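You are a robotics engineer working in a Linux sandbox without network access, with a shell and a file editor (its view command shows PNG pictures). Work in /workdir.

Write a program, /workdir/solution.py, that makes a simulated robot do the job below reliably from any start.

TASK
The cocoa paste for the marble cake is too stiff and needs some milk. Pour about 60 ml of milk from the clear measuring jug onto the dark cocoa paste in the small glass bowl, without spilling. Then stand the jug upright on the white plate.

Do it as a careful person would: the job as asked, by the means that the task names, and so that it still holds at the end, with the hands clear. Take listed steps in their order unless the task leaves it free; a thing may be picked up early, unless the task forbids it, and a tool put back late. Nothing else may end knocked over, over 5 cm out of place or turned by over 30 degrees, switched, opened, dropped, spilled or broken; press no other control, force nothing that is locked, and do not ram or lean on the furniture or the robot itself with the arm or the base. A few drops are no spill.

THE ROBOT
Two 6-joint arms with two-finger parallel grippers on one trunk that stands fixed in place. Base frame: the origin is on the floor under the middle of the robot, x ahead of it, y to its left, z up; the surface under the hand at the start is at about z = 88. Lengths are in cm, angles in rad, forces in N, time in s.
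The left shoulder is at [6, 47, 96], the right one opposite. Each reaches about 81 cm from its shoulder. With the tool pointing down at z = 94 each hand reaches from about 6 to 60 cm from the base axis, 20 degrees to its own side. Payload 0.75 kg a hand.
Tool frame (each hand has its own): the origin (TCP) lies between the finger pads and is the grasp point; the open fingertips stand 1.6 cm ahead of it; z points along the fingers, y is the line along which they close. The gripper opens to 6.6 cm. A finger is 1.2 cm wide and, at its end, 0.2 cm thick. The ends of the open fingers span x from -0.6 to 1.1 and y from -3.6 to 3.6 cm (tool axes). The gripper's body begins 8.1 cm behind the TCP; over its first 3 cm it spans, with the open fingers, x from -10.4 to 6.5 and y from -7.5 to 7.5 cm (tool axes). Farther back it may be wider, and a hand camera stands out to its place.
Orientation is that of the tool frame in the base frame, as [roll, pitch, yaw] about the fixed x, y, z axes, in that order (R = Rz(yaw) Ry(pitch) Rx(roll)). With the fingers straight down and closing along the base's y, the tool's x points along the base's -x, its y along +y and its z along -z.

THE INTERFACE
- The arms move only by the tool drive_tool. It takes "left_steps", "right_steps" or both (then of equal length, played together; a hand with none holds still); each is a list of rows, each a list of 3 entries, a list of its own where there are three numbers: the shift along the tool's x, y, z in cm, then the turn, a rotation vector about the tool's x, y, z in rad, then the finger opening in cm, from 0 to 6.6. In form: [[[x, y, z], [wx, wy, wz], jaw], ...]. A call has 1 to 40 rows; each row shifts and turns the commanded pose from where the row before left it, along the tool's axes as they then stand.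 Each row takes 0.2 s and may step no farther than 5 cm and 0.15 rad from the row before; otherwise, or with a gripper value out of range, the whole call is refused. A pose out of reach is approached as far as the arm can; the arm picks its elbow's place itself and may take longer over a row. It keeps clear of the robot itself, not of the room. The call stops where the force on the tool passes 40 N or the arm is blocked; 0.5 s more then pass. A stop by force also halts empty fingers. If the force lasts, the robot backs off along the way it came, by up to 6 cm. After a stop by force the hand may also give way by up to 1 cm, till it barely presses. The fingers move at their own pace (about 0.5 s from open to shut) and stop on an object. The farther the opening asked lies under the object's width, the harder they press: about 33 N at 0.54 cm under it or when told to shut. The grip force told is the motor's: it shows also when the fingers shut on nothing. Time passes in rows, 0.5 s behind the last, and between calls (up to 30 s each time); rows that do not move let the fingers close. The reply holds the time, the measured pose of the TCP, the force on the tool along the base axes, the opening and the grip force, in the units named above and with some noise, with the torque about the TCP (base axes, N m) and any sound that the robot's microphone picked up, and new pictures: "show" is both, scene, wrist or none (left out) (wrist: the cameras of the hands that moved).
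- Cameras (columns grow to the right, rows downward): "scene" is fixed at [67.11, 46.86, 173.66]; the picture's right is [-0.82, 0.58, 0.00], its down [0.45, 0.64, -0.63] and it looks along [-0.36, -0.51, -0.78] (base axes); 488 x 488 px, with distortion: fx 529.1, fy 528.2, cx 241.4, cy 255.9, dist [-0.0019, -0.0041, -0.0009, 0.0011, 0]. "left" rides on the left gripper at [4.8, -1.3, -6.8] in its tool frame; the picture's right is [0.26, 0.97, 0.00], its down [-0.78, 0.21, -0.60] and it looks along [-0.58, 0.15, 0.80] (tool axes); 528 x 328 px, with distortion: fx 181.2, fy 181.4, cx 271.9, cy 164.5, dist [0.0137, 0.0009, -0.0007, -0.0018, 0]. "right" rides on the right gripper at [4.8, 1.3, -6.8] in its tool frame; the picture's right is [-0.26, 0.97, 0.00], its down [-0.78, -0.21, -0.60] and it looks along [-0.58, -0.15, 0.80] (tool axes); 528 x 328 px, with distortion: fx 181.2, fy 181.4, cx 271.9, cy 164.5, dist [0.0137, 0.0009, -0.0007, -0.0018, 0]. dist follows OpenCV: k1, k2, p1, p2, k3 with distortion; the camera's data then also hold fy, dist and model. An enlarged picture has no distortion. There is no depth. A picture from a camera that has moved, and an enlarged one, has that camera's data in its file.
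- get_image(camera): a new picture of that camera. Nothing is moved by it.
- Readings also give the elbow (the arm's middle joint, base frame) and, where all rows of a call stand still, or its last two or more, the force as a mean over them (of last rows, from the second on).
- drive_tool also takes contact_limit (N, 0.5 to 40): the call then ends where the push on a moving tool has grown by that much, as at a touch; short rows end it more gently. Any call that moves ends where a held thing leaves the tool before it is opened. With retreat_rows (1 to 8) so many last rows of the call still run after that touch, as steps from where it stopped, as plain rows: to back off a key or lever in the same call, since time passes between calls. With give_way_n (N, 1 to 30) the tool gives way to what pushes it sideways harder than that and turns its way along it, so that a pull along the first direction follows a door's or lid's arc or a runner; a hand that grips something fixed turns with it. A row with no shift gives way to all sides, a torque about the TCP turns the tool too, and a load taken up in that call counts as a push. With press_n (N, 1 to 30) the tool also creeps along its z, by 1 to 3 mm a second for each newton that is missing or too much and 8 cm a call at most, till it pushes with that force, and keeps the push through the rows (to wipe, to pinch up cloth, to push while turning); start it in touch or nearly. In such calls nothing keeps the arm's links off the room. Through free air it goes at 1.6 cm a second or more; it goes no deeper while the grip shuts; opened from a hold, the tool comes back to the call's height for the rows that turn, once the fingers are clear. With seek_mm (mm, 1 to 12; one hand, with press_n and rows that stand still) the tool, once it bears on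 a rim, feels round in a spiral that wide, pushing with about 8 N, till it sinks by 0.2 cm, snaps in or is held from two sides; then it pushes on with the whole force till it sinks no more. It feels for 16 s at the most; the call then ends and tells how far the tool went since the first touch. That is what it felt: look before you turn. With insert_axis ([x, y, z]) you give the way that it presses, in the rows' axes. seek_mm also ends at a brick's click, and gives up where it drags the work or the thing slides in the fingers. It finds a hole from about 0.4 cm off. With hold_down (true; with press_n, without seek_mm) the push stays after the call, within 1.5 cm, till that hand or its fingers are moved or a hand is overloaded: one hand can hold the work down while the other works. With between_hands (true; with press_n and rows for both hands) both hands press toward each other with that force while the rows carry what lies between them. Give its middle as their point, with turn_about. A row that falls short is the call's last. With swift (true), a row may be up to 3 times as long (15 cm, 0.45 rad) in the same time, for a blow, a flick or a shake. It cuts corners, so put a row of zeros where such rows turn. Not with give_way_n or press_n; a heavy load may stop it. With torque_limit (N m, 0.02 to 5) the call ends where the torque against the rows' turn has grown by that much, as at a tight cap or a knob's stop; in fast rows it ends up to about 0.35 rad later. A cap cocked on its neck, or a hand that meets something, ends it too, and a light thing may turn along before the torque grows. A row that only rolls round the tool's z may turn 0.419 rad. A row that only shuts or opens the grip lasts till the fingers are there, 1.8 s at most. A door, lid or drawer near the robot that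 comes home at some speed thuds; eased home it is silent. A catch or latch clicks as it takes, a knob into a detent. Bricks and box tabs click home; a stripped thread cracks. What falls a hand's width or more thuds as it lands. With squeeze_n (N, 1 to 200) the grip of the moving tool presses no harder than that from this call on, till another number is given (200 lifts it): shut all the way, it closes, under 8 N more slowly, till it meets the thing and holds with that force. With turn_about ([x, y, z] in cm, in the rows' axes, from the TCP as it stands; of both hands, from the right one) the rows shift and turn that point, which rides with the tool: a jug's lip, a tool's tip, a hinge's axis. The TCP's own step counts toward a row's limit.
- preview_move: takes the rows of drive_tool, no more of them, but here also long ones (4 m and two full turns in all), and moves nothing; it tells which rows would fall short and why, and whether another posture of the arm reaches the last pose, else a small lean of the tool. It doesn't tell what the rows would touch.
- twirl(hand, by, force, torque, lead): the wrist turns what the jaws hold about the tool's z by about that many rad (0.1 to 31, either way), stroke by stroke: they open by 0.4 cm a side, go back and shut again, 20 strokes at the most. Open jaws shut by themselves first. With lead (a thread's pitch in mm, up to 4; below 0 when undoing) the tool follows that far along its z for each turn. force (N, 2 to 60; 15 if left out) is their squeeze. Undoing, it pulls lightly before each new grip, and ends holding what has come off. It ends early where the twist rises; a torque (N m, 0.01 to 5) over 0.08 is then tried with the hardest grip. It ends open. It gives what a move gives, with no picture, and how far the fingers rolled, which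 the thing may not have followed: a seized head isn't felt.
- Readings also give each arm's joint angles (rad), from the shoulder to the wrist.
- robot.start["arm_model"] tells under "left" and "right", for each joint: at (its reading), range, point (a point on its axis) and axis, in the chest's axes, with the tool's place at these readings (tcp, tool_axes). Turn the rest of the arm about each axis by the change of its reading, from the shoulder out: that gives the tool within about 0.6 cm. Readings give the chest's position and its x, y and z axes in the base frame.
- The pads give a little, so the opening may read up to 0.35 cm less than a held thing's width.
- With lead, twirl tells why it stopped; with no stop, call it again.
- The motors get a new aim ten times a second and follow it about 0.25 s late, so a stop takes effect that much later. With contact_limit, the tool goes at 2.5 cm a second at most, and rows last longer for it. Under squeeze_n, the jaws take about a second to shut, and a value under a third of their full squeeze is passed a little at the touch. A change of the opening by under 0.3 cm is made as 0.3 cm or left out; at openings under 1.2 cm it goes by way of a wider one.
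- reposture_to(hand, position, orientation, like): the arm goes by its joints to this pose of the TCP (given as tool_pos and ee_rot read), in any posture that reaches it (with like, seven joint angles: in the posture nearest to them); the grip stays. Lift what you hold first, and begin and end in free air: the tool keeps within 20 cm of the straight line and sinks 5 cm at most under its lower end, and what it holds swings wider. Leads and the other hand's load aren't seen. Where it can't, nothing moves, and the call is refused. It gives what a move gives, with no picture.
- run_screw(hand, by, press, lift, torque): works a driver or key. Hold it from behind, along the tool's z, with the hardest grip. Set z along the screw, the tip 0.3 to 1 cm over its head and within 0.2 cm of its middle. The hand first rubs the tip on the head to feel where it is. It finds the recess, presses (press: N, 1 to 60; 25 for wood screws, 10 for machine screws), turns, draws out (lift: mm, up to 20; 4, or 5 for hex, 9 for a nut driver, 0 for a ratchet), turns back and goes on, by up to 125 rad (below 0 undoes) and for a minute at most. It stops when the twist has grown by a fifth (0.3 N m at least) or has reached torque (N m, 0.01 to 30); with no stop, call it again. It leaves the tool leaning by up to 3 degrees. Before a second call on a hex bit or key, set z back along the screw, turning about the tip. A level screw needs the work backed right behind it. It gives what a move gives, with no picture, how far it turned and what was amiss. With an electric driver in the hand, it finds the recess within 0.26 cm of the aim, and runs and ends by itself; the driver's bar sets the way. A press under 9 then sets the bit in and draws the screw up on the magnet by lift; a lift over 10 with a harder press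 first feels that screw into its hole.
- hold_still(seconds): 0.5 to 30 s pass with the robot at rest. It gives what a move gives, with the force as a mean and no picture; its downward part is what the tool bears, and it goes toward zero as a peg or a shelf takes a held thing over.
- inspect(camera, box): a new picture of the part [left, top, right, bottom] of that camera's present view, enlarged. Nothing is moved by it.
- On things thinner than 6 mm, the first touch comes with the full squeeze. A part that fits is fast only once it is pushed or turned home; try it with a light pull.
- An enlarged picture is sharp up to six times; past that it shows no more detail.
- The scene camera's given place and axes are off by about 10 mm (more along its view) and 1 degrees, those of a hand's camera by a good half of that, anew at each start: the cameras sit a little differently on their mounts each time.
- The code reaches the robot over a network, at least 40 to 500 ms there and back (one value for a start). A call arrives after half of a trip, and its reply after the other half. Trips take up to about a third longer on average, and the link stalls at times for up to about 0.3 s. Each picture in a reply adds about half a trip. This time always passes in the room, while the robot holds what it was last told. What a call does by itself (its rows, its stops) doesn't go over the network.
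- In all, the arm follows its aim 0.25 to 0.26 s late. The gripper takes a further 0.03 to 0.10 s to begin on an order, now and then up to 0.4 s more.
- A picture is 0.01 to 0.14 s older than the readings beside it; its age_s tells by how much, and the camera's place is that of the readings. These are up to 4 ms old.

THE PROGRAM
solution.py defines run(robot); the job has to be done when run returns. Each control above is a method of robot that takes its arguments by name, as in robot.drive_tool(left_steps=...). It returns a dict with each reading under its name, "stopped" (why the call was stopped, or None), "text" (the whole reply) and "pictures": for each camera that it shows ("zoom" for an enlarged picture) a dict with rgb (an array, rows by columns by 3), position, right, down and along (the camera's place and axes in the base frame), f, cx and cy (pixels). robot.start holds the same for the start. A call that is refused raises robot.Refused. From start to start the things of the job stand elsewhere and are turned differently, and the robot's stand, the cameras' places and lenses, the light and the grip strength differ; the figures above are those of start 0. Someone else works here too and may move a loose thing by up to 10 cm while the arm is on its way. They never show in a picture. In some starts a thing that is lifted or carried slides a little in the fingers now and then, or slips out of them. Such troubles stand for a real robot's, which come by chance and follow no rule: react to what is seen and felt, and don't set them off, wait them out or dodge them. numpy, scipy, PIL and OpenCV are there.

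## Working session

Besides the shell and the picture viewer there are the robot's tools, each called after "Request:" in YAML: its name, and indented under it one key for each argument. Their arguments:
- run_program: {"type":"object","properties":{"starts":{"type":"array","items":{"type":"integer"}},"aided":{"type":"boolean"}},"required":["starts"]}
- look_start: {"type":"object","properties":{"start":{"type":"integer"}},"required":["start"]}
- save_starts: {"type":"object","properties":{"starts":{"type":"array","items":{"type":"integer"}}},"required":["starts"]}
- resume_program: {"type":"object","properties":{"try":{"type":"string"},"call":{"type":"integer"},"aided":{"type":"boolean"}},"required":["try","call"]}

Start 0 reads:
time: 0.0
left_tool_pos: [28.57, 21.0, 117.67]
left_ee_rot: [3.135, -0.007, 3.139]
left_contact_force: [-0.2, 0.7, -0.1]
left_ft_torque: [0.01, 0.01, -0.02]
left_finger_gap: 6.61
left_finger_force: 0.1
left_joint angles: [0.857, 0.038, 0.0, 1.126, 0.002, 1.988, 0.855]
left_elbow: [10.6, 41.58, 125.78]
right_tool_pos: [30.03, -47.02, 115.87]
right_ee_rot: [3.142, -0.005, 3.138]
right_contact_force: [-0.4, -0.6, -1.5]
right_ft_torque: [0.01, -0.07, 0.01]
right_finger_gap: 6.61
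right_finger_force: 0.2
right_joint angles: [-0.002, -0.337, 0.0, 1.583, 0.0, 1.901, 0.002]
right_elbow: [1.68, -46.98, 126.31]
chest position: [0.01, -0.0, 95.99]
chest axes: [[1.0, 0.0, 0.0], [0.0, 1.0, 0.0], [0.0, 0.0, 1.0]]
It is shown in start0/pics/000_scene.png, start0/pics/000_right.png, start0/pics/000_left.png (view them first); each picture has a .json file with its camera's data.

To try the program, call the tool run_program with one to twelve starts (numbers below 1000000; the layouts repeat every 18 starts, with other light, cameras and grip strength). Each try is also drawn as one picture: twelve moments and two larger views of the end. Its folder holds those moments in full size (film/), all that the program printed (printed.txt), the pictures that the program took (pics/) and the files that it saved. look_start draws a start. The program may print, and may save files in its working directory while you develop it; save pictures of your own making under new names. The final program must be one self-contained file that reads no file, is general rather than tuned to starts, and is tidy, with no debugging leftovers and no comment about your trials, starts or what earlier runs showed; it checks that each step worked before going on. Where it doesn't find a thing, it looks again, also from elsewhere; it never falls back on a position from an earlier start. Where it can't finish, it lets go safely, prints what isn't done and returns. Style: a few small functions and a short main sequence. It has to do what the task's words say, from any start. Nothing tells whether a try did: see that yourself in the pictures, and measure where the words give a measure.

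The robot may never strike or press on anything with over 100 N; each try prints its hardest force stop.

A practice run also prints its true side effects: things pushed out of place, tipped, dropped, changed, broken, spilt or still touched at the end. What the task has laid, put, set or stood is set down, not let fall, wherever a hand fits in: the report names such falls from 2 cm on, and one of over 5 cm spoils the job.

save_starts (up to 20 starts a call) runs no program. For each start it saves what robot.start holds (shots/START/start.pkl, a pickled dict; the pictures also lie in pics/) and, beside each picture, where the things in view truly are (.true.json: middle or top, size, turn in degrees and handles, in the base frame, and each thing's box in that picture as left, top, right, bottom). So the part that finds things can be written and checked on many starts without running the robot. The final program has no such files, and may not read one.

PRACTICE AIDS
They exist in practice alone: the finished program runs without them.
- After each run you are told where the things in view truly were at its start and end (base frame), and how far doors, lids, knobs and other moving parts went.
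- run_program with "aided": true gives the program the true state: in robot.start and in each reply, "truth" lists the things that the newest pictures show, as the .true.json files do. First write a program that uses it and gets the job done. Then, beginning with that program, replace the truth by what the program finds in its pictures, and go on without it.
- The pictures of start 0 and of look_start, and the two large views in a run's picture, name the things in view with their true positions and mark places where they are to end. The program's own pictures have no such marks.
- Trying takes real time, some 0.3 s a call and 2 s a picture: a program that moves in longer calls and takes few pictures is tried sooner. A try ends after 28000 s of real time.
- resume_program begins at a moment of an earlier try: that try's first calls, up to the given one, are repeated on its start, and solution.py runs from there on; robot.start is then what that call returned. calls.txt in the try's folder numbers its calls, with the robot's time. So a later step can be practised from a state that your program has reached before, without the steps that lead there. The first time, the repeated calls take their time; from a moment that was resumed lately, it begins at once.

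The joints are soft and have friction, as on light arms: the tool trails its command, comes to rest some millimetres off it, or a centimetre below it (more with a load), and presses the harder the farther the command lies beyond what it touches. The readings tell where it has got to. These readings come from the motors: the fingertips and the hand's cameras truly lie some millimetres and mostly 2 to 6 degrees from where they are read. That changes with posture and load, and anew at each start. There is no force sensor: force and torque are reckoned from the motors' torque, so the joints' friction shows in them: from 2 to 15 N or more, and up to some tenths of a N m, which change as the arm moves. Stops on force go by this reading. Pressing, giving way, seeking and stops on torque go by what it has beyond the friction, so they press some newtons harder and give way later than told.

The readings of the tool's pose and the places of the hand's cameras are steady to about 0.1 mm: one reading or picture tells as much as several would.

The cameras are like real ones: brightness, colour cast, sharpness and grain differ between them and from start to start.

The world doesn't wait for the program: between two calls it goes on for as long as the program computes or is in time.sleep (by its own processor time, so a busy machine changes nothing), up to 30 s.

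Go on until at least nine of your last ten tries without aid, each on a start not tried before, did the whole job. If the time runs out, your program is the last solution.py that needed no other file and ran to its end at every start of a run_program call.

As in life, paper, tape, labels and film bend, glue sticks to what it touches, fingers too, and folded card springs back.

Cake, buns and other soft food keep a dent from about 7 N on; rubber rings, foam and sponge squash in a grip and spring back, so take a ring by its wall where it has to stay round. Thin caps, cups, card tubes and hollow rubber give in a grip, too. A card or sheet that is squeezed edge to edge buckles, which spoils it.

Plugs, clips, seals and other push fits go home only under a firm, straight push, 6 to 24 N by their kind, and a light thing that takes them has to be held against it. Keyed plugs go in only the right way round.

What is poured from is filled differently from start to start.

```bash
cd /workdir; ls -laR . | head -50; cat start0/pics/*.json; nproc; python3 -V; pip list 2>/dev/null | head -50
```

```text
.:
total 16
drwxr-xr-x  4 agent agent 4096 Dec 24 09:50 .
drwxr-xr-x 22 root  root  4096 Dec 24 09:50 ..
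drwxr-xr-x  2 agent agent 4096 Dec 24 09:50 pics
drwxr-xr-x  3 agent agent 4096 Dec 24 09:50 start0

./pics:
total 8
drwxr-xr-x 2 agent agent 4096 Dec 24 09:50 .
drwxr-xr-x 4 agent agent 4096 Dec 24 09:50 ..

./start0:
total 12
drwxr-xr-x 3 agent agent 4096 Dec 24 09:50 .
drwxr-xr-x 4 agent agent 4096 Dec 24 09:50 ..
drwxr-xr-x 2 agent agent 4096 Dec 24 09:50 pics

./start0/pics:
total 836
drwxr-xr-x 2 agent agent   4096 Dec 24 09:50 .
drwxr-xr-x 3 agent agent   4096 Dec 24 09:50 ..
-rw-r--r-- 1 agent agent    274 Jan  1  1970 000_left.json
-rw-r--r-- 1 agent agent 221728 Jan  1  1970 000_left.png
-rw-r--r-- 1 agent agent    275 Jan  1  1970 000_right.json
-rw-r--r-- 1 agent agent 221805 Jan  1  1970 000_right.png
-rw-r--r-- 1 agent agent    274 Jan  1  1970 000_scene.json
-rw-r--r-- 1 agent agent 384386 Jan  1  1970 000_scene.png
{"position": [23.8, 19.68, 124.55], "right": [-0.2557, 0.9667, 0.0107], "down": [0.7792, 0.1995, 0.5941], "along": [0.5722, 0.1602, -0.8043], "f": 181.2, "cx": 271.9, "cy": 164.5, "fy": 181.4, "dist": [0.0137, 0.0009, -0.0007, -0.0018, 0], "model": "radial", "age_s": 0.042}{"position": [25.23, -45.7, 122.64], "right": [0.2596, 0.9657, 0.0008], "down": [0.7775, -0.2095, 0.593], "along": [0.5728, -0.1534, -0.8052], "f": 181.2, "cx": 271.9, "cy": 164.5, "fy": 181.4, "dist": [0.0137, 0.0009, -0.0007, -0.0018, 0], "model": "radial", "age_s": 0.028}{"position": [67.11, 46.86, 173.66], "right": [-0.8178, 0.5755, 0.0], "down": [0.4483, 0.6371, -0.627], "along": [-0.3608, -0.5127, -0.779], "f": 529.1, "cx": 241.4, "cy": 255.9, "fy": 528.2, "dist": [-0.0019, -0.0041, -0.0009, 0.0011, 0], "model": "radial", "age_s": 0.032}2
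Python 3.13.15
```

View /workdir/start0/pics/000_scene.png

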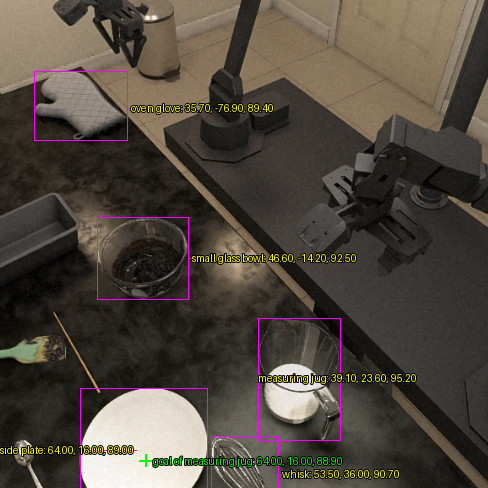

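View /workdir/start0/pics/000_right.png

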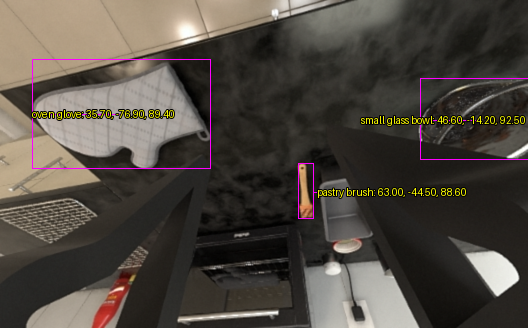

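View /workdir/start0/pics/000_left.png

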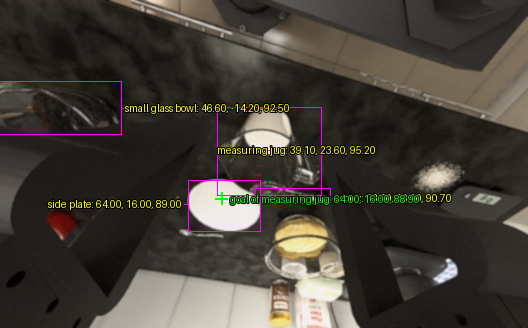

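Request:
save_starts:
  starts: [0,1,2,3,4,5,6,7,8,9,10,11,12,13,14,15,16,17]

```text
shots/0: start.pkl, pics/000_scene.true.json, pics/000_right.true.json, pics/000_left.true.json
shots/1: start.pkl, pics/000_scene.true.json, pics/000_right.true.json, pics/000_left.true.json
shots/2: start.pkl, pics/000_scene.true.json, pics/000_right.true.json, pics/000_left.true.json
shots/3: start.pkl, pics/000_scene.true.json, pics/000_right.true.json, pics/000_left.true.json
shots/4: start.pkl, pics/000_scene.true.json, pics/000_right.true.json, pics/000_left.true.json
shots/5: start.pkl, pics/000_scene.true.json, pics/000_right.true.json, pics/000_left.true.json
shots/6: start.pkl, pics/000_scene.true.json, pics/000_right.true.json, pics/000_left.true.json
shots/7: start.pkl, pics/000_scene.true.json, pics/000_right.true.json, pics/000_left.true.json
shots/8: start.pkl, pics/000_scene.true.json, pics/000_right.true.json, pics/000_left.true.json
shots/9: start.pkl, pics/000_scene.true.json, pics/000_right.true.json, pics/000_left.true.json
shots/10: start.pkl, pics/000_scene.true.json, pics/000_right.true.json, pics/000_left.true.json
shots/11: start.pkl, pics/000_scene.true.json, pics/000_right.true.json, pics/000_left.true.json
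shots/12: start.pkl, pics/000_scene.true.json, pics/000_right.true.json, pics/000_left.true.json
shots/13: start.pkl, pics/000_scene.true.json, pics/000_right.true.json, pics/000_left.true.json
shots/14: start.pkl, pics/000_scene.true.json, pics/000_right.true.json, pics/000_left.true.json
shots/15: start.pkl, pics/000_scene.true.json, pics/000_right.true.json, pics/000_left.true.json
shots/16: start.pkl, pics/000_scene.true.json, pics/000_right.true.json, pics/000_left.true.json
shots/17: start.pkl, pics/000_scene.true.json, pics/000_right.true.json, pics/000_left.true.json
```

Request:
look_start:
  start: 1

```text
time: 0.0
left_tool_pos: [30.06, 47.01, 117.2]
left_ee_rot: [-3.142, -0.005, 3.14]
left_contact_force: [1.1, 0.1, 1.5]
left_ft_torque: [0.02, 0.05, -0.01]
left_finger_gap: 6.61
left_finger_force: 0.0
left_joint angles: [-0.002, -0.321, 0.0, 1.522, 0.0, 1.946, -0.003]
left_elbow: [2.2, 47.01, 126.31]
right_tool_pos: [26.26, -12.4, 117.6]
right_ee_rot: [-3.131, -0.005, -3.14]
right_contact_force: [0.5, 0.6, 0.9]
right_ft_torque: [-0.08, -0.01, 0.03]
right_finger_gap: 6.61
right_finger_force: 0.0
right_joint angles: [1.042, 0.279, 0.0, 0.791, 0.0, 2.082, 1.038]
right_elbow: [13.11, -34.87, 123.22]
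chest position: [0.0, -0.02, 96.0]
chest axes: [[1.0, 0.0, 0.0], [0.0, 1.0, 0.0], [0.0, 0.0, 1.0]]
pictures: runs/002_start1/pics/000_scene.png, runs/002_start1/pics/000_right.png, runs/002_start1/pics/000_left.png
```

```bash
cd /workdir; ls shots/0 shots/0/pics; cat shots/0/pics/*.true.json; python3 -c "
import pickle
s=pickle.load(open('shots/0/start.pkl','rb'))
for k,v in s.items():
    if k=='pictures':
        for c,p in v.items(): print(c,{a:(b if a!='rgb' else b.shape) for a,b in p.items()})
    else: print(k,v)
"; python3 -c "import cv2,scipy,numpy;print(cv2.__version__,scipy.__version__,numpy.__version__)"; python3 -c "import torch"; python3 -c "import sklearn"; python3 -c "import matplotlib"; free -g
```

```text
shots/0:
pics
start.pkl

shots/0/pics:
000_left.json
000_left.png
000_left.true.json
000_right.json
000_right.png
000_right.true.json
000_scene.json
000_scene.png
000_scene.true.json
{"time_s": 0.0, "things": [{"name": "measuring jug", "centre": [39.1, 23.6, 95.2], "size": [17.3, 12.0, 14.5], "yaw": 83.0, "tilt": 0, "foot_top_z": [88.0, 102.5], "handles": [[40.0, 31.5, 96.0]], "box": [217, 107, 321, 195]}, {"name": "small glass bowl", "centre": [46.6, -14.2, 92.5], "size": [17.1, 17.1, 9.0], "yaw": -17.0, "tilt": 0, "foot_top_z": [88.0, 97.0], "box": [-2, 81, 121, 134]}, {"name": "side plate", "centre": [64.0, 16.0, 89.0], "size": [20.0, 19.7, 2.0], "yaw": -90.0, "tilt": 0, "foot_top_z": [88.0, 90.0], "box": [188, 180, 260, 231]}, {"name": "oven glove", "centre": [35.7, -76.9, 89.4], "size": [29.2, 18.0, 2.8], "yaw": -86.0, "tilt": 0, "foot_top_z": [88.0, 90.8]}, {"name": "whisk", "centre": [53.5, 36.0, 90.7], "size": [28.9, 5.6, 5.3], "yaw": -87.0, "tilt": 0, "foot_top_z": [88.0, 93.3], "handles": [[52.9, 44.0, 89.4]], "box": [254, 188, 330, 203]},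 {"name": "pastry brush", "centre": [63.0, -44.5, 88.6], "size": [20.6, 3.6, 1.1], "yaw": -2.0, "tilt": 0, "foot_top_z": [88.0, 89.1], "handles": [[59.1, -44.4, 88.5]]}]}{"time_s": 0.0, "things": [{"name": "measuring jug", "centre": [39.1, 23.6, 95.2], "size": [17.3, 12.0, 14.5], "yaw": 83.0, "tilt": 0, "foot_top_z": [88.0, 102.5], "handles": [[40.0, 31.5, 96.0]]}, {"name": "small glass bowl", "centre": [46.6, -14.2, 92.5], "size": [17.1, 17.1, 9.0], "yaw": -17.0, "tilt": 0, "foot_top_z": [88.0, 97.0], "box": [420, 78, 541, 159]}, {"name": "side plate", "centre": [64.0, 16.0, 89.0], "size": [20.0, 19.7, 2.0], "yaw": -90.0, "tilt": 0, "foot_top_z": [88.0, 90.0]}, {"name": "oven glove", "centre": [35.7, -76.9, 89.4], "size": [29.2, 18.0, 2.8], "yaw": -86.0, "tilt": 0, "foot_top_z": [88.0, 90.8], "box": [32, 59, 210, 168]}, {"name": "whisk", "centre": [53.5, 36.0, 90.7], "size": [28.9, 5.6, 5.3], "yaw": -87.0, "tilt": 0, "foot_top_z": [88.0, 93.3], "handles": [[52.9, 44.0, 89.4]]}, {"name": "pastry brush", "centre": [63.0, -44.5, 88.6], "size": [20.6, 3.6, 1.1], "yaw": -2.0, "tilt": 0, "foot_top_z": [88.0, 89.1], "handles": [[59.1, -44.4, 88.5]], "box": [298, 163, 313, 218]}]}{"time_s": 0.0, "things": [{"name": "measuring jug", "centre": [39.1, 23.6, 95.2], "size": [17.3, 12.0, 14.5], "yaw": 83.0, "tilt": 0, "foot_top_z": [88.0, 102.5], "handles": [[40.0, 31.5, 96.0]], "box": [258, 318, 340, 440]}, {"name": "small glass bowl", "centre": [46.6, -14.2, 92.5], "size": [17.1, 17.1, 9.0], "yaw": -17.0, "tilt": 0, "foot_top_z": [88.0, 97.0], "box": [97, 217, 188, 299]}, {"name": "side plate", "centre": [64.0, 16.0, 89.0], "size": [20.0, 19.7, 2.0], "yaw": -90.0, "tilt": 0, "foot_top_z": [88.0, 90.0], "box": [80, 388, 207, 512]}, {"name": "oven glove", "centre": [35.7, -76.9, 89.4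], "size": [29.2, 18.0, 2.8], "yaw": -86.0, "tilt": 0, "foot_top_z": [88.0, 90.8], "box": [34, 71, 127, 140]}, {"name": "whisk", "centre": [53.5, 36.0, 90.7], "size": [28.9, 5.6, 5.3], "yaw": -87.0, "tilt": 0, "foot_top_z": [88.0, 93.3], "handles": [[52.9, 44.0, 89.4]], "box": [211, 436, 278, 512]}, {"name": "pastry brush", "centre": [63.0, -44.5, 88.6], "size": [20.6, 3.6, 1.1], "yaw": -2.0, "tilt": 0, "foot_top_z": [88.0, 89.1], "handles": [[59.1, -44.4, 88.5]]}]}stopped None
text time: 0.0
left_tool_pos: [28.57, 21.0, 117.67]
left_ee_rot: [3.135, -0.007, 3.139]
left_contact_force: [-0.2, 0.7, -0.1]
left_ft_torque: [0.01, 0.01, -0.02]
left_finger_gap: 6.61
left_finger_force: 0.1
left_joint angles: [0.857, 0.038, 0.0, 1.126, 0.002, 1.988, 0.855]
left_elbow: [10.6, 41.58, 125.78]
right_tool_pos: [30.03, -47.02, 115.87]
right_ee_rot: [3.142, -0.005, 3.138]
right_contact_force: [-0.4, -0.6, -1.5]
right_ft_torque: [0.01, -0.07, 0.01]
right_finger_gap: 6.61
right_finger_force: 0.2
right_joint angles: [-0.002, -0.337, 0.0, 1.583, 0.0, 1.901, 0.002]
right_elbow: [1.68, -46.98, 126.31]
chest position: [0.01, -0.0, 95.99]
chest axes: [[1.0, 0.0, 0.0], [0.0, 1.0, 0.0], [0.0, 0.0, 1.0]]
time 0.0
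left_tool_pos [28.57, 21.0, 117.67]
left_ee_rot [3.135, -0.007, 3.139]
left_contact_force [-0.2, 0.7, -0.1]
left_ft_torque [0.01, 0.01, -0.02]
left_finger_gap 6.61
left_finger_force 0.1
left_joint angles [0.857, 0.038, 0.0, 1.126, 0.002, 1.988, 0.855]
left_elbow [10.6, 41.58, 125.78]
right_tool_pos [30.03, -47.02, 115.87]
right_ee_rot [3.142, -0.005, 3.138]
right_contact_force [-0.4, -0.6, -1.5]
right_ft_torque [0.01, -0.07, 0.01]
right_finger_gap 6.61
right_finger_force 0.2
right_joint angles [-0.002, -0.337, 0.0, 1.583, 0.0, 1.901, 0.002]
right_elbow [1.68, -46.98, 126.31]
chest position [0.01, -0.0, 95.99]
chest axes [[1.0, 0.0, 0.0], [0.0, 1.0, 0.0], [0.0, 0.0, 1.0]]
scene {'position': array([ 67.11,  46.86, 173.66]), 'right': array([-0.8178,  0.5755,  0.    ]), 'down': array([ 0.4483,  0.6371, -0.627 ]), 'along': array([-0.3608, -0.5127, -0.779 ]), 'f': 529.1, 'cx': 241.4, 'cy': 255.9, 'fy': 528.2, 'dist': array([-0.0019, -0.0041, -0.0009,  0.0011,  0.    ]), 'model': 'radial', 'age_s': 0.032, 'rgb': (488, 488, 3)}
right {'position': array([ 25.23, -45.7 , 122.64]), 'right': array([2.596e-01, 9.657e-01, 8.000e-04]), 'down': array([ 0.7775, -0.2095,  0.593 ]), 'along': array([ 0.5728, -0.1534, -0.8052]), 'f': 181.2, 'cx': 271.9, 'cy': 164.5, 'fy': 181.4, 'dist': array([ 0.0137,  0.0009, -0.0007, -0.0018,  0.    ]), 'model': 'radial', 'age_s': 0.028, 'rgb': (328, 528, 3)}
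left {'position': array([ 23.8 ,  19.68, 124.55]), 'right': array([-0.2557,  0.9667,  0.0107]), 'down': array([0.7792, 0.1995, 0.5941]), 'along': array([ 0.5722,  0.1602, -0.8043]), 'f': 181.2, 'cx': 271.9, 'cy': 164.5, 'fy': 181.4, 'dist': array([ 0.0137,  0.0009, -0.0007, -0.0018,  0.    ]), 'model': 'radial', 'age_s': 0.042, 'rgb': (328, 528, 3)}
arm_model {'left': {'at': [0.85626, 0.03822, 0.0, 1.12539, 0.00105, 1.98845, 0.85486], 'range': [[-3.05433, 3.05433], [-1.81514, 1.22173], [0.0, 0.0], [0.03491, 3.10669], [-3.05433, 3.05433], [-1.8326, 2.19911], [-3.05433, 3.05433]], 'point': [[6.0, 47.0, -4.8], [6.0, 47.0, 0.0], [6.0, 47.0, 0.0], [10.65, 41.64, 29.75], [22.68, 27.77, 37.67], [28.7, 20.83, 41.64], [28.62, 20.91, 31.16]], 'axis': [[0.0, 0.0, -1.0], [0.7554, 0.6553, 0.0], [0.0, 0.0, 0.0], [0.7554, 0.6553, 0.0], [-0.6017, 0.6936, -0.3961], [0.7557, 0.655, -0.001], [0.0075, -0.0072, 0.9999]], 'slides': [False, False, False, False, False, False, False], 'tcp': [28.56, 20.98, 21.66], 'tool_axes': [[-1.0, 0.001, 0.0068], [0.001, 1.0, 0.0071], [-0.0067, 0.0072, -1.0]]}, 'right': {'at': [-0.00105, -0.33667, 0.0, 1.58354, 0.00017, 1.90101, 0.00227], 'range': [[-3.05433, 3.05433], [-1.81514, 1.22173], [0.0, 0.0], [0.03491, 3.10669], [-3.05433, 3.05433], [-1.8326, 2.19911], [-3.05433, 3.05433]], 'point': [[6.0, -47.0, -4.81], [6.0, -47.0, 0.0], [6.0, -47.0, 0.0], [1.71, -47.0, 30.28], [20.67, -47.01, 36.65], [30.15, -47.02, 39.83], [30.08, -47.02, 29.36]], 'axis': [[0.0, 0.0, 1.0], [0.001, 1.0, 0.0], [0.0, 0.0, 0.0], [0.001, 1.0, 0.0], [0.948, -0.001, 0.3183], [0.0009, 1.0, 0.0002], [-0.0062, 0.0002, -1.0]], 'slides': [False, False, False, False, False, False, False], 'tcp': [30.03, -47.02, 19.86], 'tool_axes': [[-1.0, 0.0041, 0.0054], [0.0041, 1.0, 0.0001], [-0.0054, 0.0002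, -1.0]]}}
4.12.0 1.16.1 2.3.5
               total        used        free      shared  buff/cache   available
Mem:               3           0           3           0           0           3
Swap:              0           0           0Traceback (most recent call last):
  File "<string>", line 1, in <module>
    import torch
ModuleNotFoundError: No module named 'torch'
Traceback (most recent call last):
  File "<string>", line 1, in <module>
    import sklearn
ModuleNotFoundError: No module named 'sklearn'
Traceback (most recent call last):
  File "<string>", line 1, in <module>
    import matplotlib
ModuleNotFoundError: No module named 'matplotlib'
```

```bash
cd /workdir; cat > tab.py <<'E'
import pickle,json,numpy as np,cv2,sys
ims=[]
for i in range(18):
    s=pickle.load(open(f'shots/{i}/start.pkl','rb'))
    t=json.load(open(f'shots/{i}/pics/000_scene.true.json'))
    print(i,'L',s['left_tool_pos'],'R',s['right_tool_pos'],'cam',s['pictures']['scene']['position'],s['pictures']['scene']['along'],s['pictures']['scene']['f'],s['pictures']['scene']['rgb'].shape, s['chest position'])
    for th in t['things']:
        print('     ',th['name'],th['centre'],th['size'],th['yaw'],th['foot_top_z'],th.get('handles'),th.get('box'))
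    im=s['pictures']['scene']['rgb'][:,:,::-1].copy()
    cv2.putText(im,str(i),(5,25),0,0.9,(0,255,255),2)
    ims.append(cv2.resize(im,(488,488)))
for k in range(3):
    cv2.imwrite(f'm{k}.png',np.vstack([np.hstack(ims[6*k:6*k+3]),np.hstack(ims[6*k+3:6*k+6])]))
E
python3 tab.py
```

```text
0 L [28.57, 21.0, 117.67] R [30.03, -47.02, 115.87] cam [ 67.11  46.86 173.66] [-0.3608 -0.5127 -0.779 ] 529.1 (488, 488, 3) [0.01, -0.0, 95.99]
      measuring jug [39.1, 23.6, 95.2] [17.3, 12.0, 14.5] 83.0 [88.0, 102.5] [[40.0, 31.5, 96.0]] [258, 318, 340, 440]
      small glass bowl [46.6, -14.2, 92.5] [17.1, 17.1, 9.0] -17.0 [88.0, 97.0] None [97, 217, 188, 299]
      side plate [64.0, 16.0, 89.0] [20.0, 19.7, 2.0] -90.0 [88.0, 90.0] None [80, 388, 207, 512]
      oven glove [35.7, -76.9, 89.4] [29.2, 18.0, 2.8] -86.0 [88.0, 90.8] None [34, 71, 127, 140]
      whisk [53.5, 36.0, 90.7] [28.9, 5.6, 5.3] -87.0 [88.0, 93.3] [[52.9, 44.0, 89.4]] [211, 436, 278, 512]
      pastry brush [63.0, -44.5, 88.6] [20.6, 3.6, 1.1] -2.0 [88.0, 89.1] [[59.1, -44.4, 88.5]] None
1 L [30.06, 47.01, 117.2] R [26.26, -12.4, 117.6] cam [ 13.2   65.26 170.91] [ 0.2242 -0.6682 -0.7094] 504.1 (488, 488, 3) [0.0, -0.02, 96.0]
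      measuring jug [39.9, 2.5, 95.2] [17.3, 12.0, 14.5] 78.0 [88.0, 102.5] [[41.5, 10.4, 96.0]] [190, 227, 252, 322]
      small glass bowl [35.6, -20.4, 92.5] [17.1, 17.1, 9.0] -79.0 [88.0, 97.0] None [234, 186, 309, 251]
      side plate [64.0, 6.0, 89.0] [20.0, 19.7, 2.0] -90.0 [88.0, 90.0] None [62, 250, 156, 319]Traceback (most recent call last):
  File "/workdir/tab.py", line 8, in <module>
    print('     ',th['name'],th['centre'],th['size'],th['yaw'],th['foot_top_z'],th.get('handles'),th.get('box'))
                                          ~~^^^^^^^^
KeyError: 'size'
```

View /workdir/m0.png

```text
The path /workdir/m0.png does not exist. Please provide a valid path.
```

View /workdir/m1.png

```text
The path /workdir/m1.png does not exist. Please provide a valid path.
```

View /workdir/m2.png

```text
The path /workdir/m2.png does not exist. Please provide a valid path.
```

```bash
cd /workdir; sed -i "s/th\['size'\],th\['yaw'\],th\['foot_top_z'\]/th.get('size'),th.get('yaw'),th.get('foot_top_z')/; s/th\['centre'\]/th.get('centre',th)/" tab.py; python3 tab.py
```

```text
0 L [28.57, 21.0, 117.67] R [30.03, -47.02, 115.87] cam [ 67.11  46.86 173.66] [-0.3608 -0.5127 -0.779 ] 529.1 (488, 488, 3) [0.01, -0.0, 95.99]
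      measuring jug [39.1, 23.6, 95.2] [17.3, 12.0, 14.5] 83.0 [88.0, 102.5] [[40.0, 31.5, 96.0]] [258, 318, 340, 440]
      small glass bowl [46.6, -14.2, 92.5] [17.1, 17.1, 9.0] -17.0 [88.0, 97.0] None [97, 217, 188, 299]
      side plate [64.0, 16.0, 89.0] [20.0, 19.7, 2.0] -90.0 [88.0, 90.0] None [80, 388, 207, 512]
      oven glove [35.7, -76.9, 89.4] [29.2, 18.0, 2.8] -86.0 [88.0, 90.8] None [34, 71, 127, 140]
      whisk [53.5, 36.0, 90.7] [28.9, 5.6, 5.3] -87.0 [88.0, 93.3] [[52.9, 44.0, 89.4]] [211, 436, 278, 512]
      pastry brush [63.0, -44.5, 88.6] [20.6, 3.6, 1.1] -2.0 [88.0, 89.1] [[59.1, -44.4, 88.5]] None
1 L [30.06, 47.01, 117.2] R [26.26, -12.4, 117.6] cam [ 13.2   65.26 170.91] [ 0.2242 -0.6682 -0.7094] 504.1 (488, 488, 3) [0.0, -0.02, 96.0]
      measuring jug [39.9, 2.5, 95.2] [17.3, 12.0, 14.5] 78.0 [88.0, 102.5] [[41.5, 10.4, 96.0]] [190, 227, 252, 322]
      small glass bowl [35.6, -20.4, 92.5] [17.1, 17.1, 9.0] -79.0 [88.0, 97.0] None [234, 186, 309, 251]
      side plate [64.0, 6.0, 89.0] [20.0, 19.7, 2.0] -90.0 [88.0, 90.0] None [62, 250, 156, 319]
      kitchen scale tare button [41.6, 64.2, 89.9] None None None [[41.6, 64.2, 90.1]] None
      whisk [53.5, 26.0, 90.7] [28.9, 5.6, 5.3] -87.0 [88.0, 93.3] [[52.9, 34.0, 89.4]] [69, 309, 144, 449]
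      kitchen scale [50.0, 70.0, 88.9] [17.0, 22.0, 1.8] -88.0 [88.0, 89.8] None None
2 L [30.05, 46.96, 117.48] R [30.12, -18.69, 117.63] cam [ 31.57  59.57 183.59] [ 0.0857 -0.7155 -0.6934] 678.5 (488, 488, 3) [0.0, -0.0, 96.0]
      measuring jug [36.5, -5.5, 95.2] [17.3, 12.0, 14.5] -176.0 [88.0, 102.5] [[28.5, -6.1, 96.0]] [193, 315, 306, 425]
      small glass bowl [51.4, -30.8, 92.5] [17.1, 17.1, 9.0] -74.0 [88.0, 97.0] None [138, 221, 230, 302]
      side plate [64.0, 1.0, 89.0] [20.0, 19.7, 2.0] -90.0 [88.0, 90.0] None [11, 359, 138, 465]
      kitchen scale tare button [41.6, 59.2, 89.9] None None None [[41.6, 59.2, 90.1]] None
      kitchen scale [50.0, 65.0, 88.9] [17.0, 22.0, 1.8] -88.0 [88.0, 89.8] None None
      whisk [53.5, 21.0, 90.7] [28.9, 5.6, 5.3] -87.0 [88.0, 93.3] [[52.9, 29.0, 89.4]] [100, 442, 138, 512]
3 L [30.09, 47.0, 117.25] R [27.45, -22.38, 117.72] cam [ 70.26 -67.54 162.57] [-0.3098  0.6598 -0.6846] 479.6 (488, 488, 3) [0.0, 0.0, 95.99]
      measuring jug [36.0, -6.7, 95.2] [17.3, 12.0, 14.5] -3.0 [88.0, 102.5] [[44.0, -7.1, 96.0]] [175, 216, 255, 304]
      small glass bowl [49.5, -28.8, 92.5] [17.1, 17.1, 9.0] -111.0 [88.0, 97.0] None [173, 328, 279, 427]
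      side plate [64.0, 1.0, 89.0] [20.0, 19.7, 2.0] -90.0 [88.0, 90.0] None [308, 265, 410, 339]
      kitchen scale tare button [41.6, 59.2, 89.9] None None None [[41.6, 59.2, 90.1]] None
      kitchen scale [50.0, 65.0, 88.9] [17.0, 22.0, 1.8] -88.0 [88.0, 89.8] None [326, 122, 409, 162]
      whisk [53.5, 21.0, 90.7] [28.9, 5.6, 5.3] -87.0 [88.0, 93.3] [[52.9, 29.0, 89.4]] [313, 197, 351, 265]
4 L [30.84, 17.56, 117.66] R [30.02, -47.07, 115.82] cam [ 53.11 -75.59 161.23] [-0.137   0.7726 -0.62  ] 588.8 (488, 488, 3) [0.0, -0.01, 96.01]
      measuring jug [36.0, 18.0, 95.2] [17.3, 12.0, 14.5] 84.0 [88.0, 102.5] [[36.9, 25.9, 96.0]] [208, 176, 271, 267]
      small glass bowl [38.8, -5.3, 92.5] [17.1, 17.1, 9.0] -178.0 [88.0, 97.0] None [182, 264, 285, 355]
      side plate [64.0, 6.0, 89.0] [20.0, 19.7, 2.0] -90.0 [88.0, 90.0] None [328, 263, 441, 339]
      whisk [53.5, 26.0, 90.7] [28.9, 5.6, 5.3] -87.0 [88.0, 93.3] [[52.9, 34.0, 89.4]] [317, 195, 345, 269]
      loaf tin [65.5, -44.5, 91.5] [25.0, 13.0, 7.0] 2.0 [88.0, 95.0] None [300, 507, 346, 512]
      pastry brush [63.0, -54.5, 88.6] [20.6, 3.6, 1.1] -2.0 [88.0, 89.1] [[59.1, -54.4, 88.5]] None
5 L [26.64, 11.52, 117.54] R [26.87, -10.91, 117.59] cam [ 72.95  39.33 177.31] [-0.3664 -0.4552 -0.8115] 553.6 (488, 488, 3) [-0.0, 0.0, 95.99]
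      measuring jug [37.3, 11.7, 95.2] [17.3, 12.0, 14.5] -173.0 [88.0, 102.5] [[29.3, 10.8, 96.0]] [264, 274, 344, 374]
      small glass bowl [44.0, -9.8, 92.5] [17.1, 17.1, 9.0] -45.0 [88.0, 97.0] None [148, 220, 243, 307]
      side plate [69.0, 11.0, 89.0] [20.0, 19.7, 2.0] -90.0 [88.0, 90.0] None [85, 389, 213, 512]
6 L [27.02, 10.8, 117.55] R [25.94, -13.07, 117.64] cam [ 77.98  80.57 177.83] [-0.3345 -0.7315 -0.5942] 678.5 (488, 488, 3) [-0.01, -0.0, 95.99]
      measuring jug [37.2, 6.9, 95.2] [17.3, 12.0, 14.5] -75.0 [88.0, 102.5] [[39.3, -0.9, 96.0]] [241, 307, 321, 415]
      small glass bowl [38.1, -19.5, 92.5] [17.1, 17.1, 9.0] 71.0 [88.0, 97.0] None [170, 243, 255, 317]
      side plate [64.0, 6.0, 89.0] [20.0, 19.7, 2.0] -90.0 [88.0, 90.0] None [63, 380, 186, 475]
      whisk [53.5, 26.0, 90.7] [28.9, 5.6, 5.3] -87.0 [88.0, 93.3] [[52.9, 34.0, 89.4]] [186, 425, 248, 512]
7 L [26.31, 12.22, 117.62] R [25.94, -12.99, 117.61] cam [ 38.97  55.86 168.61] [-0.0445 -0.7185 -0.6941] 472.6 (488, 488, 3) [0.01, 0.01, 95.99]
      measuring jug [31.4, 13.4, 95.2] [17.3, 12.0, 14.5] -176.0 [88.0, 102.5] [[23.4, 12.8, 96.0]] [219, 343, 321, 442]
      small glass bowl [43.4, -16.3, 92.5] [17.1, 17.1, 9.0] -173.0 [88.0, 97.0] None [161, 244, 240, 314]
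      side plate [64.0, 6.0, 89.0] [20.0, 19.7, 2.0] -90.0 [88.0, 90.0] None [40, 341, 147, 433]
      whisk [53.5, 26.0, 90.7] [28.9, 5.6, 5.3] -87.0 [88.0, 93.3] [[52.9, 34.0, 89.4]] [126, 405, 157, 512]
8 L [25.67, 13.57, 117.64] R [27.33, -9.79, 117.53] cam [ 86.8   52.56 157.83] [-0.5363 -0.6026 -0.591 ] 574.9 (488, 488, 3) [0.01, -0.01, 95.99]
      measuring jug [38.6, 16.0, 95.2] [17.3, 12.0, 14.5] 110.0 [88.0, 102.5] [[35.8, 23.5, 96.0]] [263, 301, 381, 424]
      small glass bowl [34.4, -10.6, 92.5] [17.1, 17.1, 9.0] 127.0 [88.0, 97.0] None [170, 241, 267, 323]
      side plate [64.0, 11.0, 89.0] [20.0, 19.7, 2.0] -90.0 [88.0, 90.0] None [82, 412, 234, 512]
      whisk [53.5, 31.0, 90.7] [28.9, 5.6, 5.3] -87.0 [88.0, 93.3] [[52.9, 39.0, 89.4]] [238, 447, 323, 512]
9 L [26.04, 12.86, 117.62] R [30.03, -47.05, 115.86] cam [ 84.19 -68.54 161.4 ] [-0.4998  0.6304 -0.5939] 468.7 (488, 488, 3) [0.0, 0.01, 96.0]
      measuring jug [44.3, 11.1, 95.2] [17.3, 12.0, 14.5] 92.0 [88.0, 102.5] [[44.0, 19.1, 96.0]] [290, 228, 345, 306]
      small glass bowl [42.7, -14.7, 92.5] [17.1, 17.1, 9.0] -102.0 [88.0, 97.0] None [202, 290, 287, 365]
      side plate [64.0, 16.0, 89.0] [20.0, 19.7, 2.0] -90.0 [88.0, 90.0] None [356, 278, 449, 338]
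      oven glove [35.7, -76.9, 89.4] [29.2, 18.0, 2.8] -86.0 [88.0, 90.8] None [-14, 469, 30, 511]
      pastry brush [63.0, -44.5, 88.6] [20.6, 3.6, 1.1] -2.0 [88.0, 89.1] [[59.1, -44.4, 88.5]] [177, 478, 221, 512]
10 L [25.91, 13.08, 117.59] R [27.33, -9.85, 117.63] cam [ 72.25  61.03 151.36] [-0.4131 -0.7548 -0.5095] 491.6 (488, 488, 3) [-0.01, -0.02, 96.0]
      measuring jug [33.7, 11.8, 95.2] [17.3, 12.0, 14.5] -97.0 [88.0, 102.5] [[32.7, 3.9, 96.0]] [281, 300, 358, 413]
      small glass bowl [32.7, -21.1, 92.5] [17.1, 17.1, 9.0] -81.0 [88.0, 97.0] None [191, 239, 268, 302]
      side plate [64.0, 6.0, 89.0] [20.0, 19.7, 2.0] -90.0 [88.0, 90.0] None [67, 375, 195, 475]
      whisk [53.5, 26.0, 90.7] [28.9, 5.6, 5.3] -87.0 [88.0, 93.3] [[52.9, 34.0, 89.4]] [196, 415, 273, 512]
11 L [29.84, 19.18, 117.64] R [30.03, -46.98, 115.83] cam [ 86.78 -52.24 169.96] [-0.5474  0.4599 -0.6992] 439.8 (488, 488, 3) [0.02, 0.0, 96.01]
      measuring jug [40.3, 14.3, 95.2] [17.3, 12.0, 14.5] -98.0 [88.0, 102.5] [[39.3, 6.3, 96.0]] [301, 212, 366, 285]
      small glass bowl [40.2, -6.8, 92.5] [17.1, 17.1, 9.0] -172.0 [88.0, 97.0] None [229, 263, 306, 333]
      side plate [64.0, 11.0, 89.0] [20.0, 19.7, 2.0] -90.0 [88.0, 90.0] None [354, 298, 448, 372]
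      whisk [53.5, 31.0, 90.7] [28.9, 5.6, 5.3] -87.0 [88.0, 93.3] [[52.9, 39.0, 89.4]] [378, 240, 439, 295]
      oven glove [35.7, -81.9, 89.4] [29.2, 18.0, 2.8] -86.0 [88.0, 90.8] None [-14, 451, 9, 504]
      pastry brush [63.0, -49.5, 88.6] [20.6, 3.6, 1.1] -2.0 [88.0, 89.1] [[59.1, -49.4, 88.5]] [133, 479, 160, 511]
      loaf tin [65.5, -39.5, 91.5] [25.0, 13.0, 7.0] 2.0 [88.0, 95.0] None [150, 413, 299, 512]
12 L [29.55, 19.61, 117.71] R [30.06, -46.98, 115.81] cam [ 79.64 -61.53 174.25] [-0.4151  0.5773 -0.7032] 443.9 (488, 488, 3) [0.01, 0.01, 95.99]
      measuring jug [48.3, 9.7, 95.2] [17.3, 12.0, 14.5] 89.0 [88.0, 102.5] [[48.5, 17.7, 96.0]] [275, 242, 328, 317]
      small glass bowl [42.9, -12.0, 92.5] [17.1, 17.1, 9.0] -16.0 [88.0, 97.0] None [191, 293, 269, 365]
      side plate [69.0, 21.0, 89.0] [20.0, 19.7, 2.0] -90.0 [88.0, 90.0] None [355, 272, 438, 334]
      oven glove [40.7, -71.9, 89.4] [29.2, 18.0, 2.8] -86.0 [88.0, 90.8] None [4, 484, 61, 511]
13 L [25.86, 13.22, 117.7] R [30.08, -47.02, 115.85] cam [ 29.2   53.41 169.34] [ 0.113  -0.6631 -0.74  ] 449.4 (488, 488, 3) [0.02, 0.0, 96.02]
      measuring jug [31.9, 14.0, 95.2] [17.3, 12.0, 14.5] 73.0 [88.0, 102.5] [[34.2, 21.7, 96.0]] [232, 309, 302, 417]
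      small glass bowl [42.8, -9.6, 92.5] [17.1, 17.1, 9.0] 155.0 [88.0, 97.0] None [187, 232, 266, 302]
      side plate [64.0, 16.0, 89.0] [20.0, 19.7, 2.0] -90.0 [88.0, 90.0] None [45, 323, 150, 416]
      oven glove [35.7, -76.9, 89.4] [29.2, 18.0, 2.8] -86.0 [88.0, 90.8] None [257, 102, 314, 156]
      pastry brush [63.0, -44.5, 88.6] [20.6, 3.6, 1.1] -2.0 [88.0, 89.1] [[59.1, -44.4, 88.5]] [207, 183, 216, 188]
14 L [26.82, 11.19, 117.63] R [30.06, -47.05, 115.8] cam [ 96.28 -41.2  173.78] [-0.5663  0.3123 -0.7627] 432.2 (488, 488, 3) [0.0, -0.01, 96.0]
      measuring jug [43.6, 17.4, 95.2] [17.3, 12.0, 14.5] -174.0 [88.0, 102.5] [[35.7, 16.6, 96.0]] [325, 189, 389, 263]
      small glass bowl [56.3, -18.0, 92.5] [17.1, 17.1, 9.0] -143.0 [88.0, 97.0] None [214, 288, 297, 366]
      side plate [69.0, 11.0, 89.0] [20.0, 19.7, 2.0] -90.0 [88.0, 90.0] None [352, 289, 446, 368]
      oven glove [40.7, -81.9, 89.4] [29.2, 18.0, 2.8] -86.0 [88.0, 90.8] None [-14, 352, 13, 413]
15 L [26.68, 11.43, 117.52] R [25.86, -13.01, 117.66] cam [ 60.64  46.13 169.48] [-0.2757 -0.6218 -0.7331] 532.2 (488, 488, 3) [0.01, 0.01, 96.01]
      measuring jug [36.9, 4.9, 95.2] [17.3, 12.0, 14.5] -80.0 [88.0, 102.5] [[38.3, -3.1, 96.0]] [244, 296, 328, 409]
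      small glass bowl [37.0, -19.1, 92.5] [17.1, 17.1, 9.0] 4.0 [88.0, 97.0] None [176, 220, 266, 300]
      side plate [64.0, 6.0, 89.0] [20.0, 19.7, 2.0] -90.0 [88.0, 90.0] None [58, 383, 189, 509]
      whisk [53.5, 26.0, 90.7] [28.9, 5.6, 5.3] -87.0 [88.0, 93.3] [[52.9, 34.0, 89.4]] [188, 444, 239, 512]
16 L [30.25, 18.5, 117.67] R [30.02, -46.96, 115.81] cam [ 72.84  50.09 164.97] [-0.4215 -0.5781 -0.6987] 499.6 (488, 488, 3) [0.01, -0.01, 96.0]
      measuring jug [35.2, 15.1, 95.2] [17.3, 12.0, 14.5] -115.0 [88.0, 102.5] [[31.7, 7.8, 96.0]] [265, 274, 339, 384]
      small glass bowl [34.3, -14.3, 92.5] [17.1, 17.1, 9.0] 122.0 [88.0, 97.0] None [165, 204, 248, 276]
      side plate [64.0, 16.0, 89.0] [20.0, 19.7, 2.0] -90.0 [88.0, 90.0] None [94, 386, 221, 510]
      oven glove [35.7, -76.9, 89.4] [29.2, 18.0, 2.8] -86.0 [88.0, 90.8] None [48, 107, 136, 164]
      whisk [53.5, 36.0, 90.7] [28.9, 5.6, 5.3] -87.0 [88.0, 93.3] [[52.9, 44.0, 89.4]] [225, 429, 301, 512]
      pastry brush [63.0, -44.5, 88.6] [20.6, 3.6, 1.1] -2.0 [88.0, 89.1] [[59.1, -44.4, 88.5]] None
17 L [26.86, 11.11, 117.58] R [25.34, -14.21, 117.59] cam [ 63.9   53.41 159.55] [-0.3196 -0.7135 -0.6235] 501.8 (488, 488, 3) [-0.02, -0.01, 96.0]
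      measuring jug [38.1, 9.8, 95.2] [17.3, 12.0, 14.5] 22.0 [88.0, 102.5] [[45.5, 12.8, 96.0]] [230, 312, 323, 430]
      small glass bowl [38.9, -21.7, 92.5] [17.1, 17.1, 9.0] 159.0 [88.0, 97.0] None [150, 231, 237, 306]
      side plate [64.0, 6.0, 89.0] [20.0, 19.7, 2.0] -90.0 [88.0, 90.0] None [35, 386, 172, 511]
      whisk [53.5, 26.0, 90.7] [28.9, 5.6, 5.3] -87.0 [88.0, 93.3] [[52.9, 34.0, 89.4]] [171, 443, 223, 512]
```

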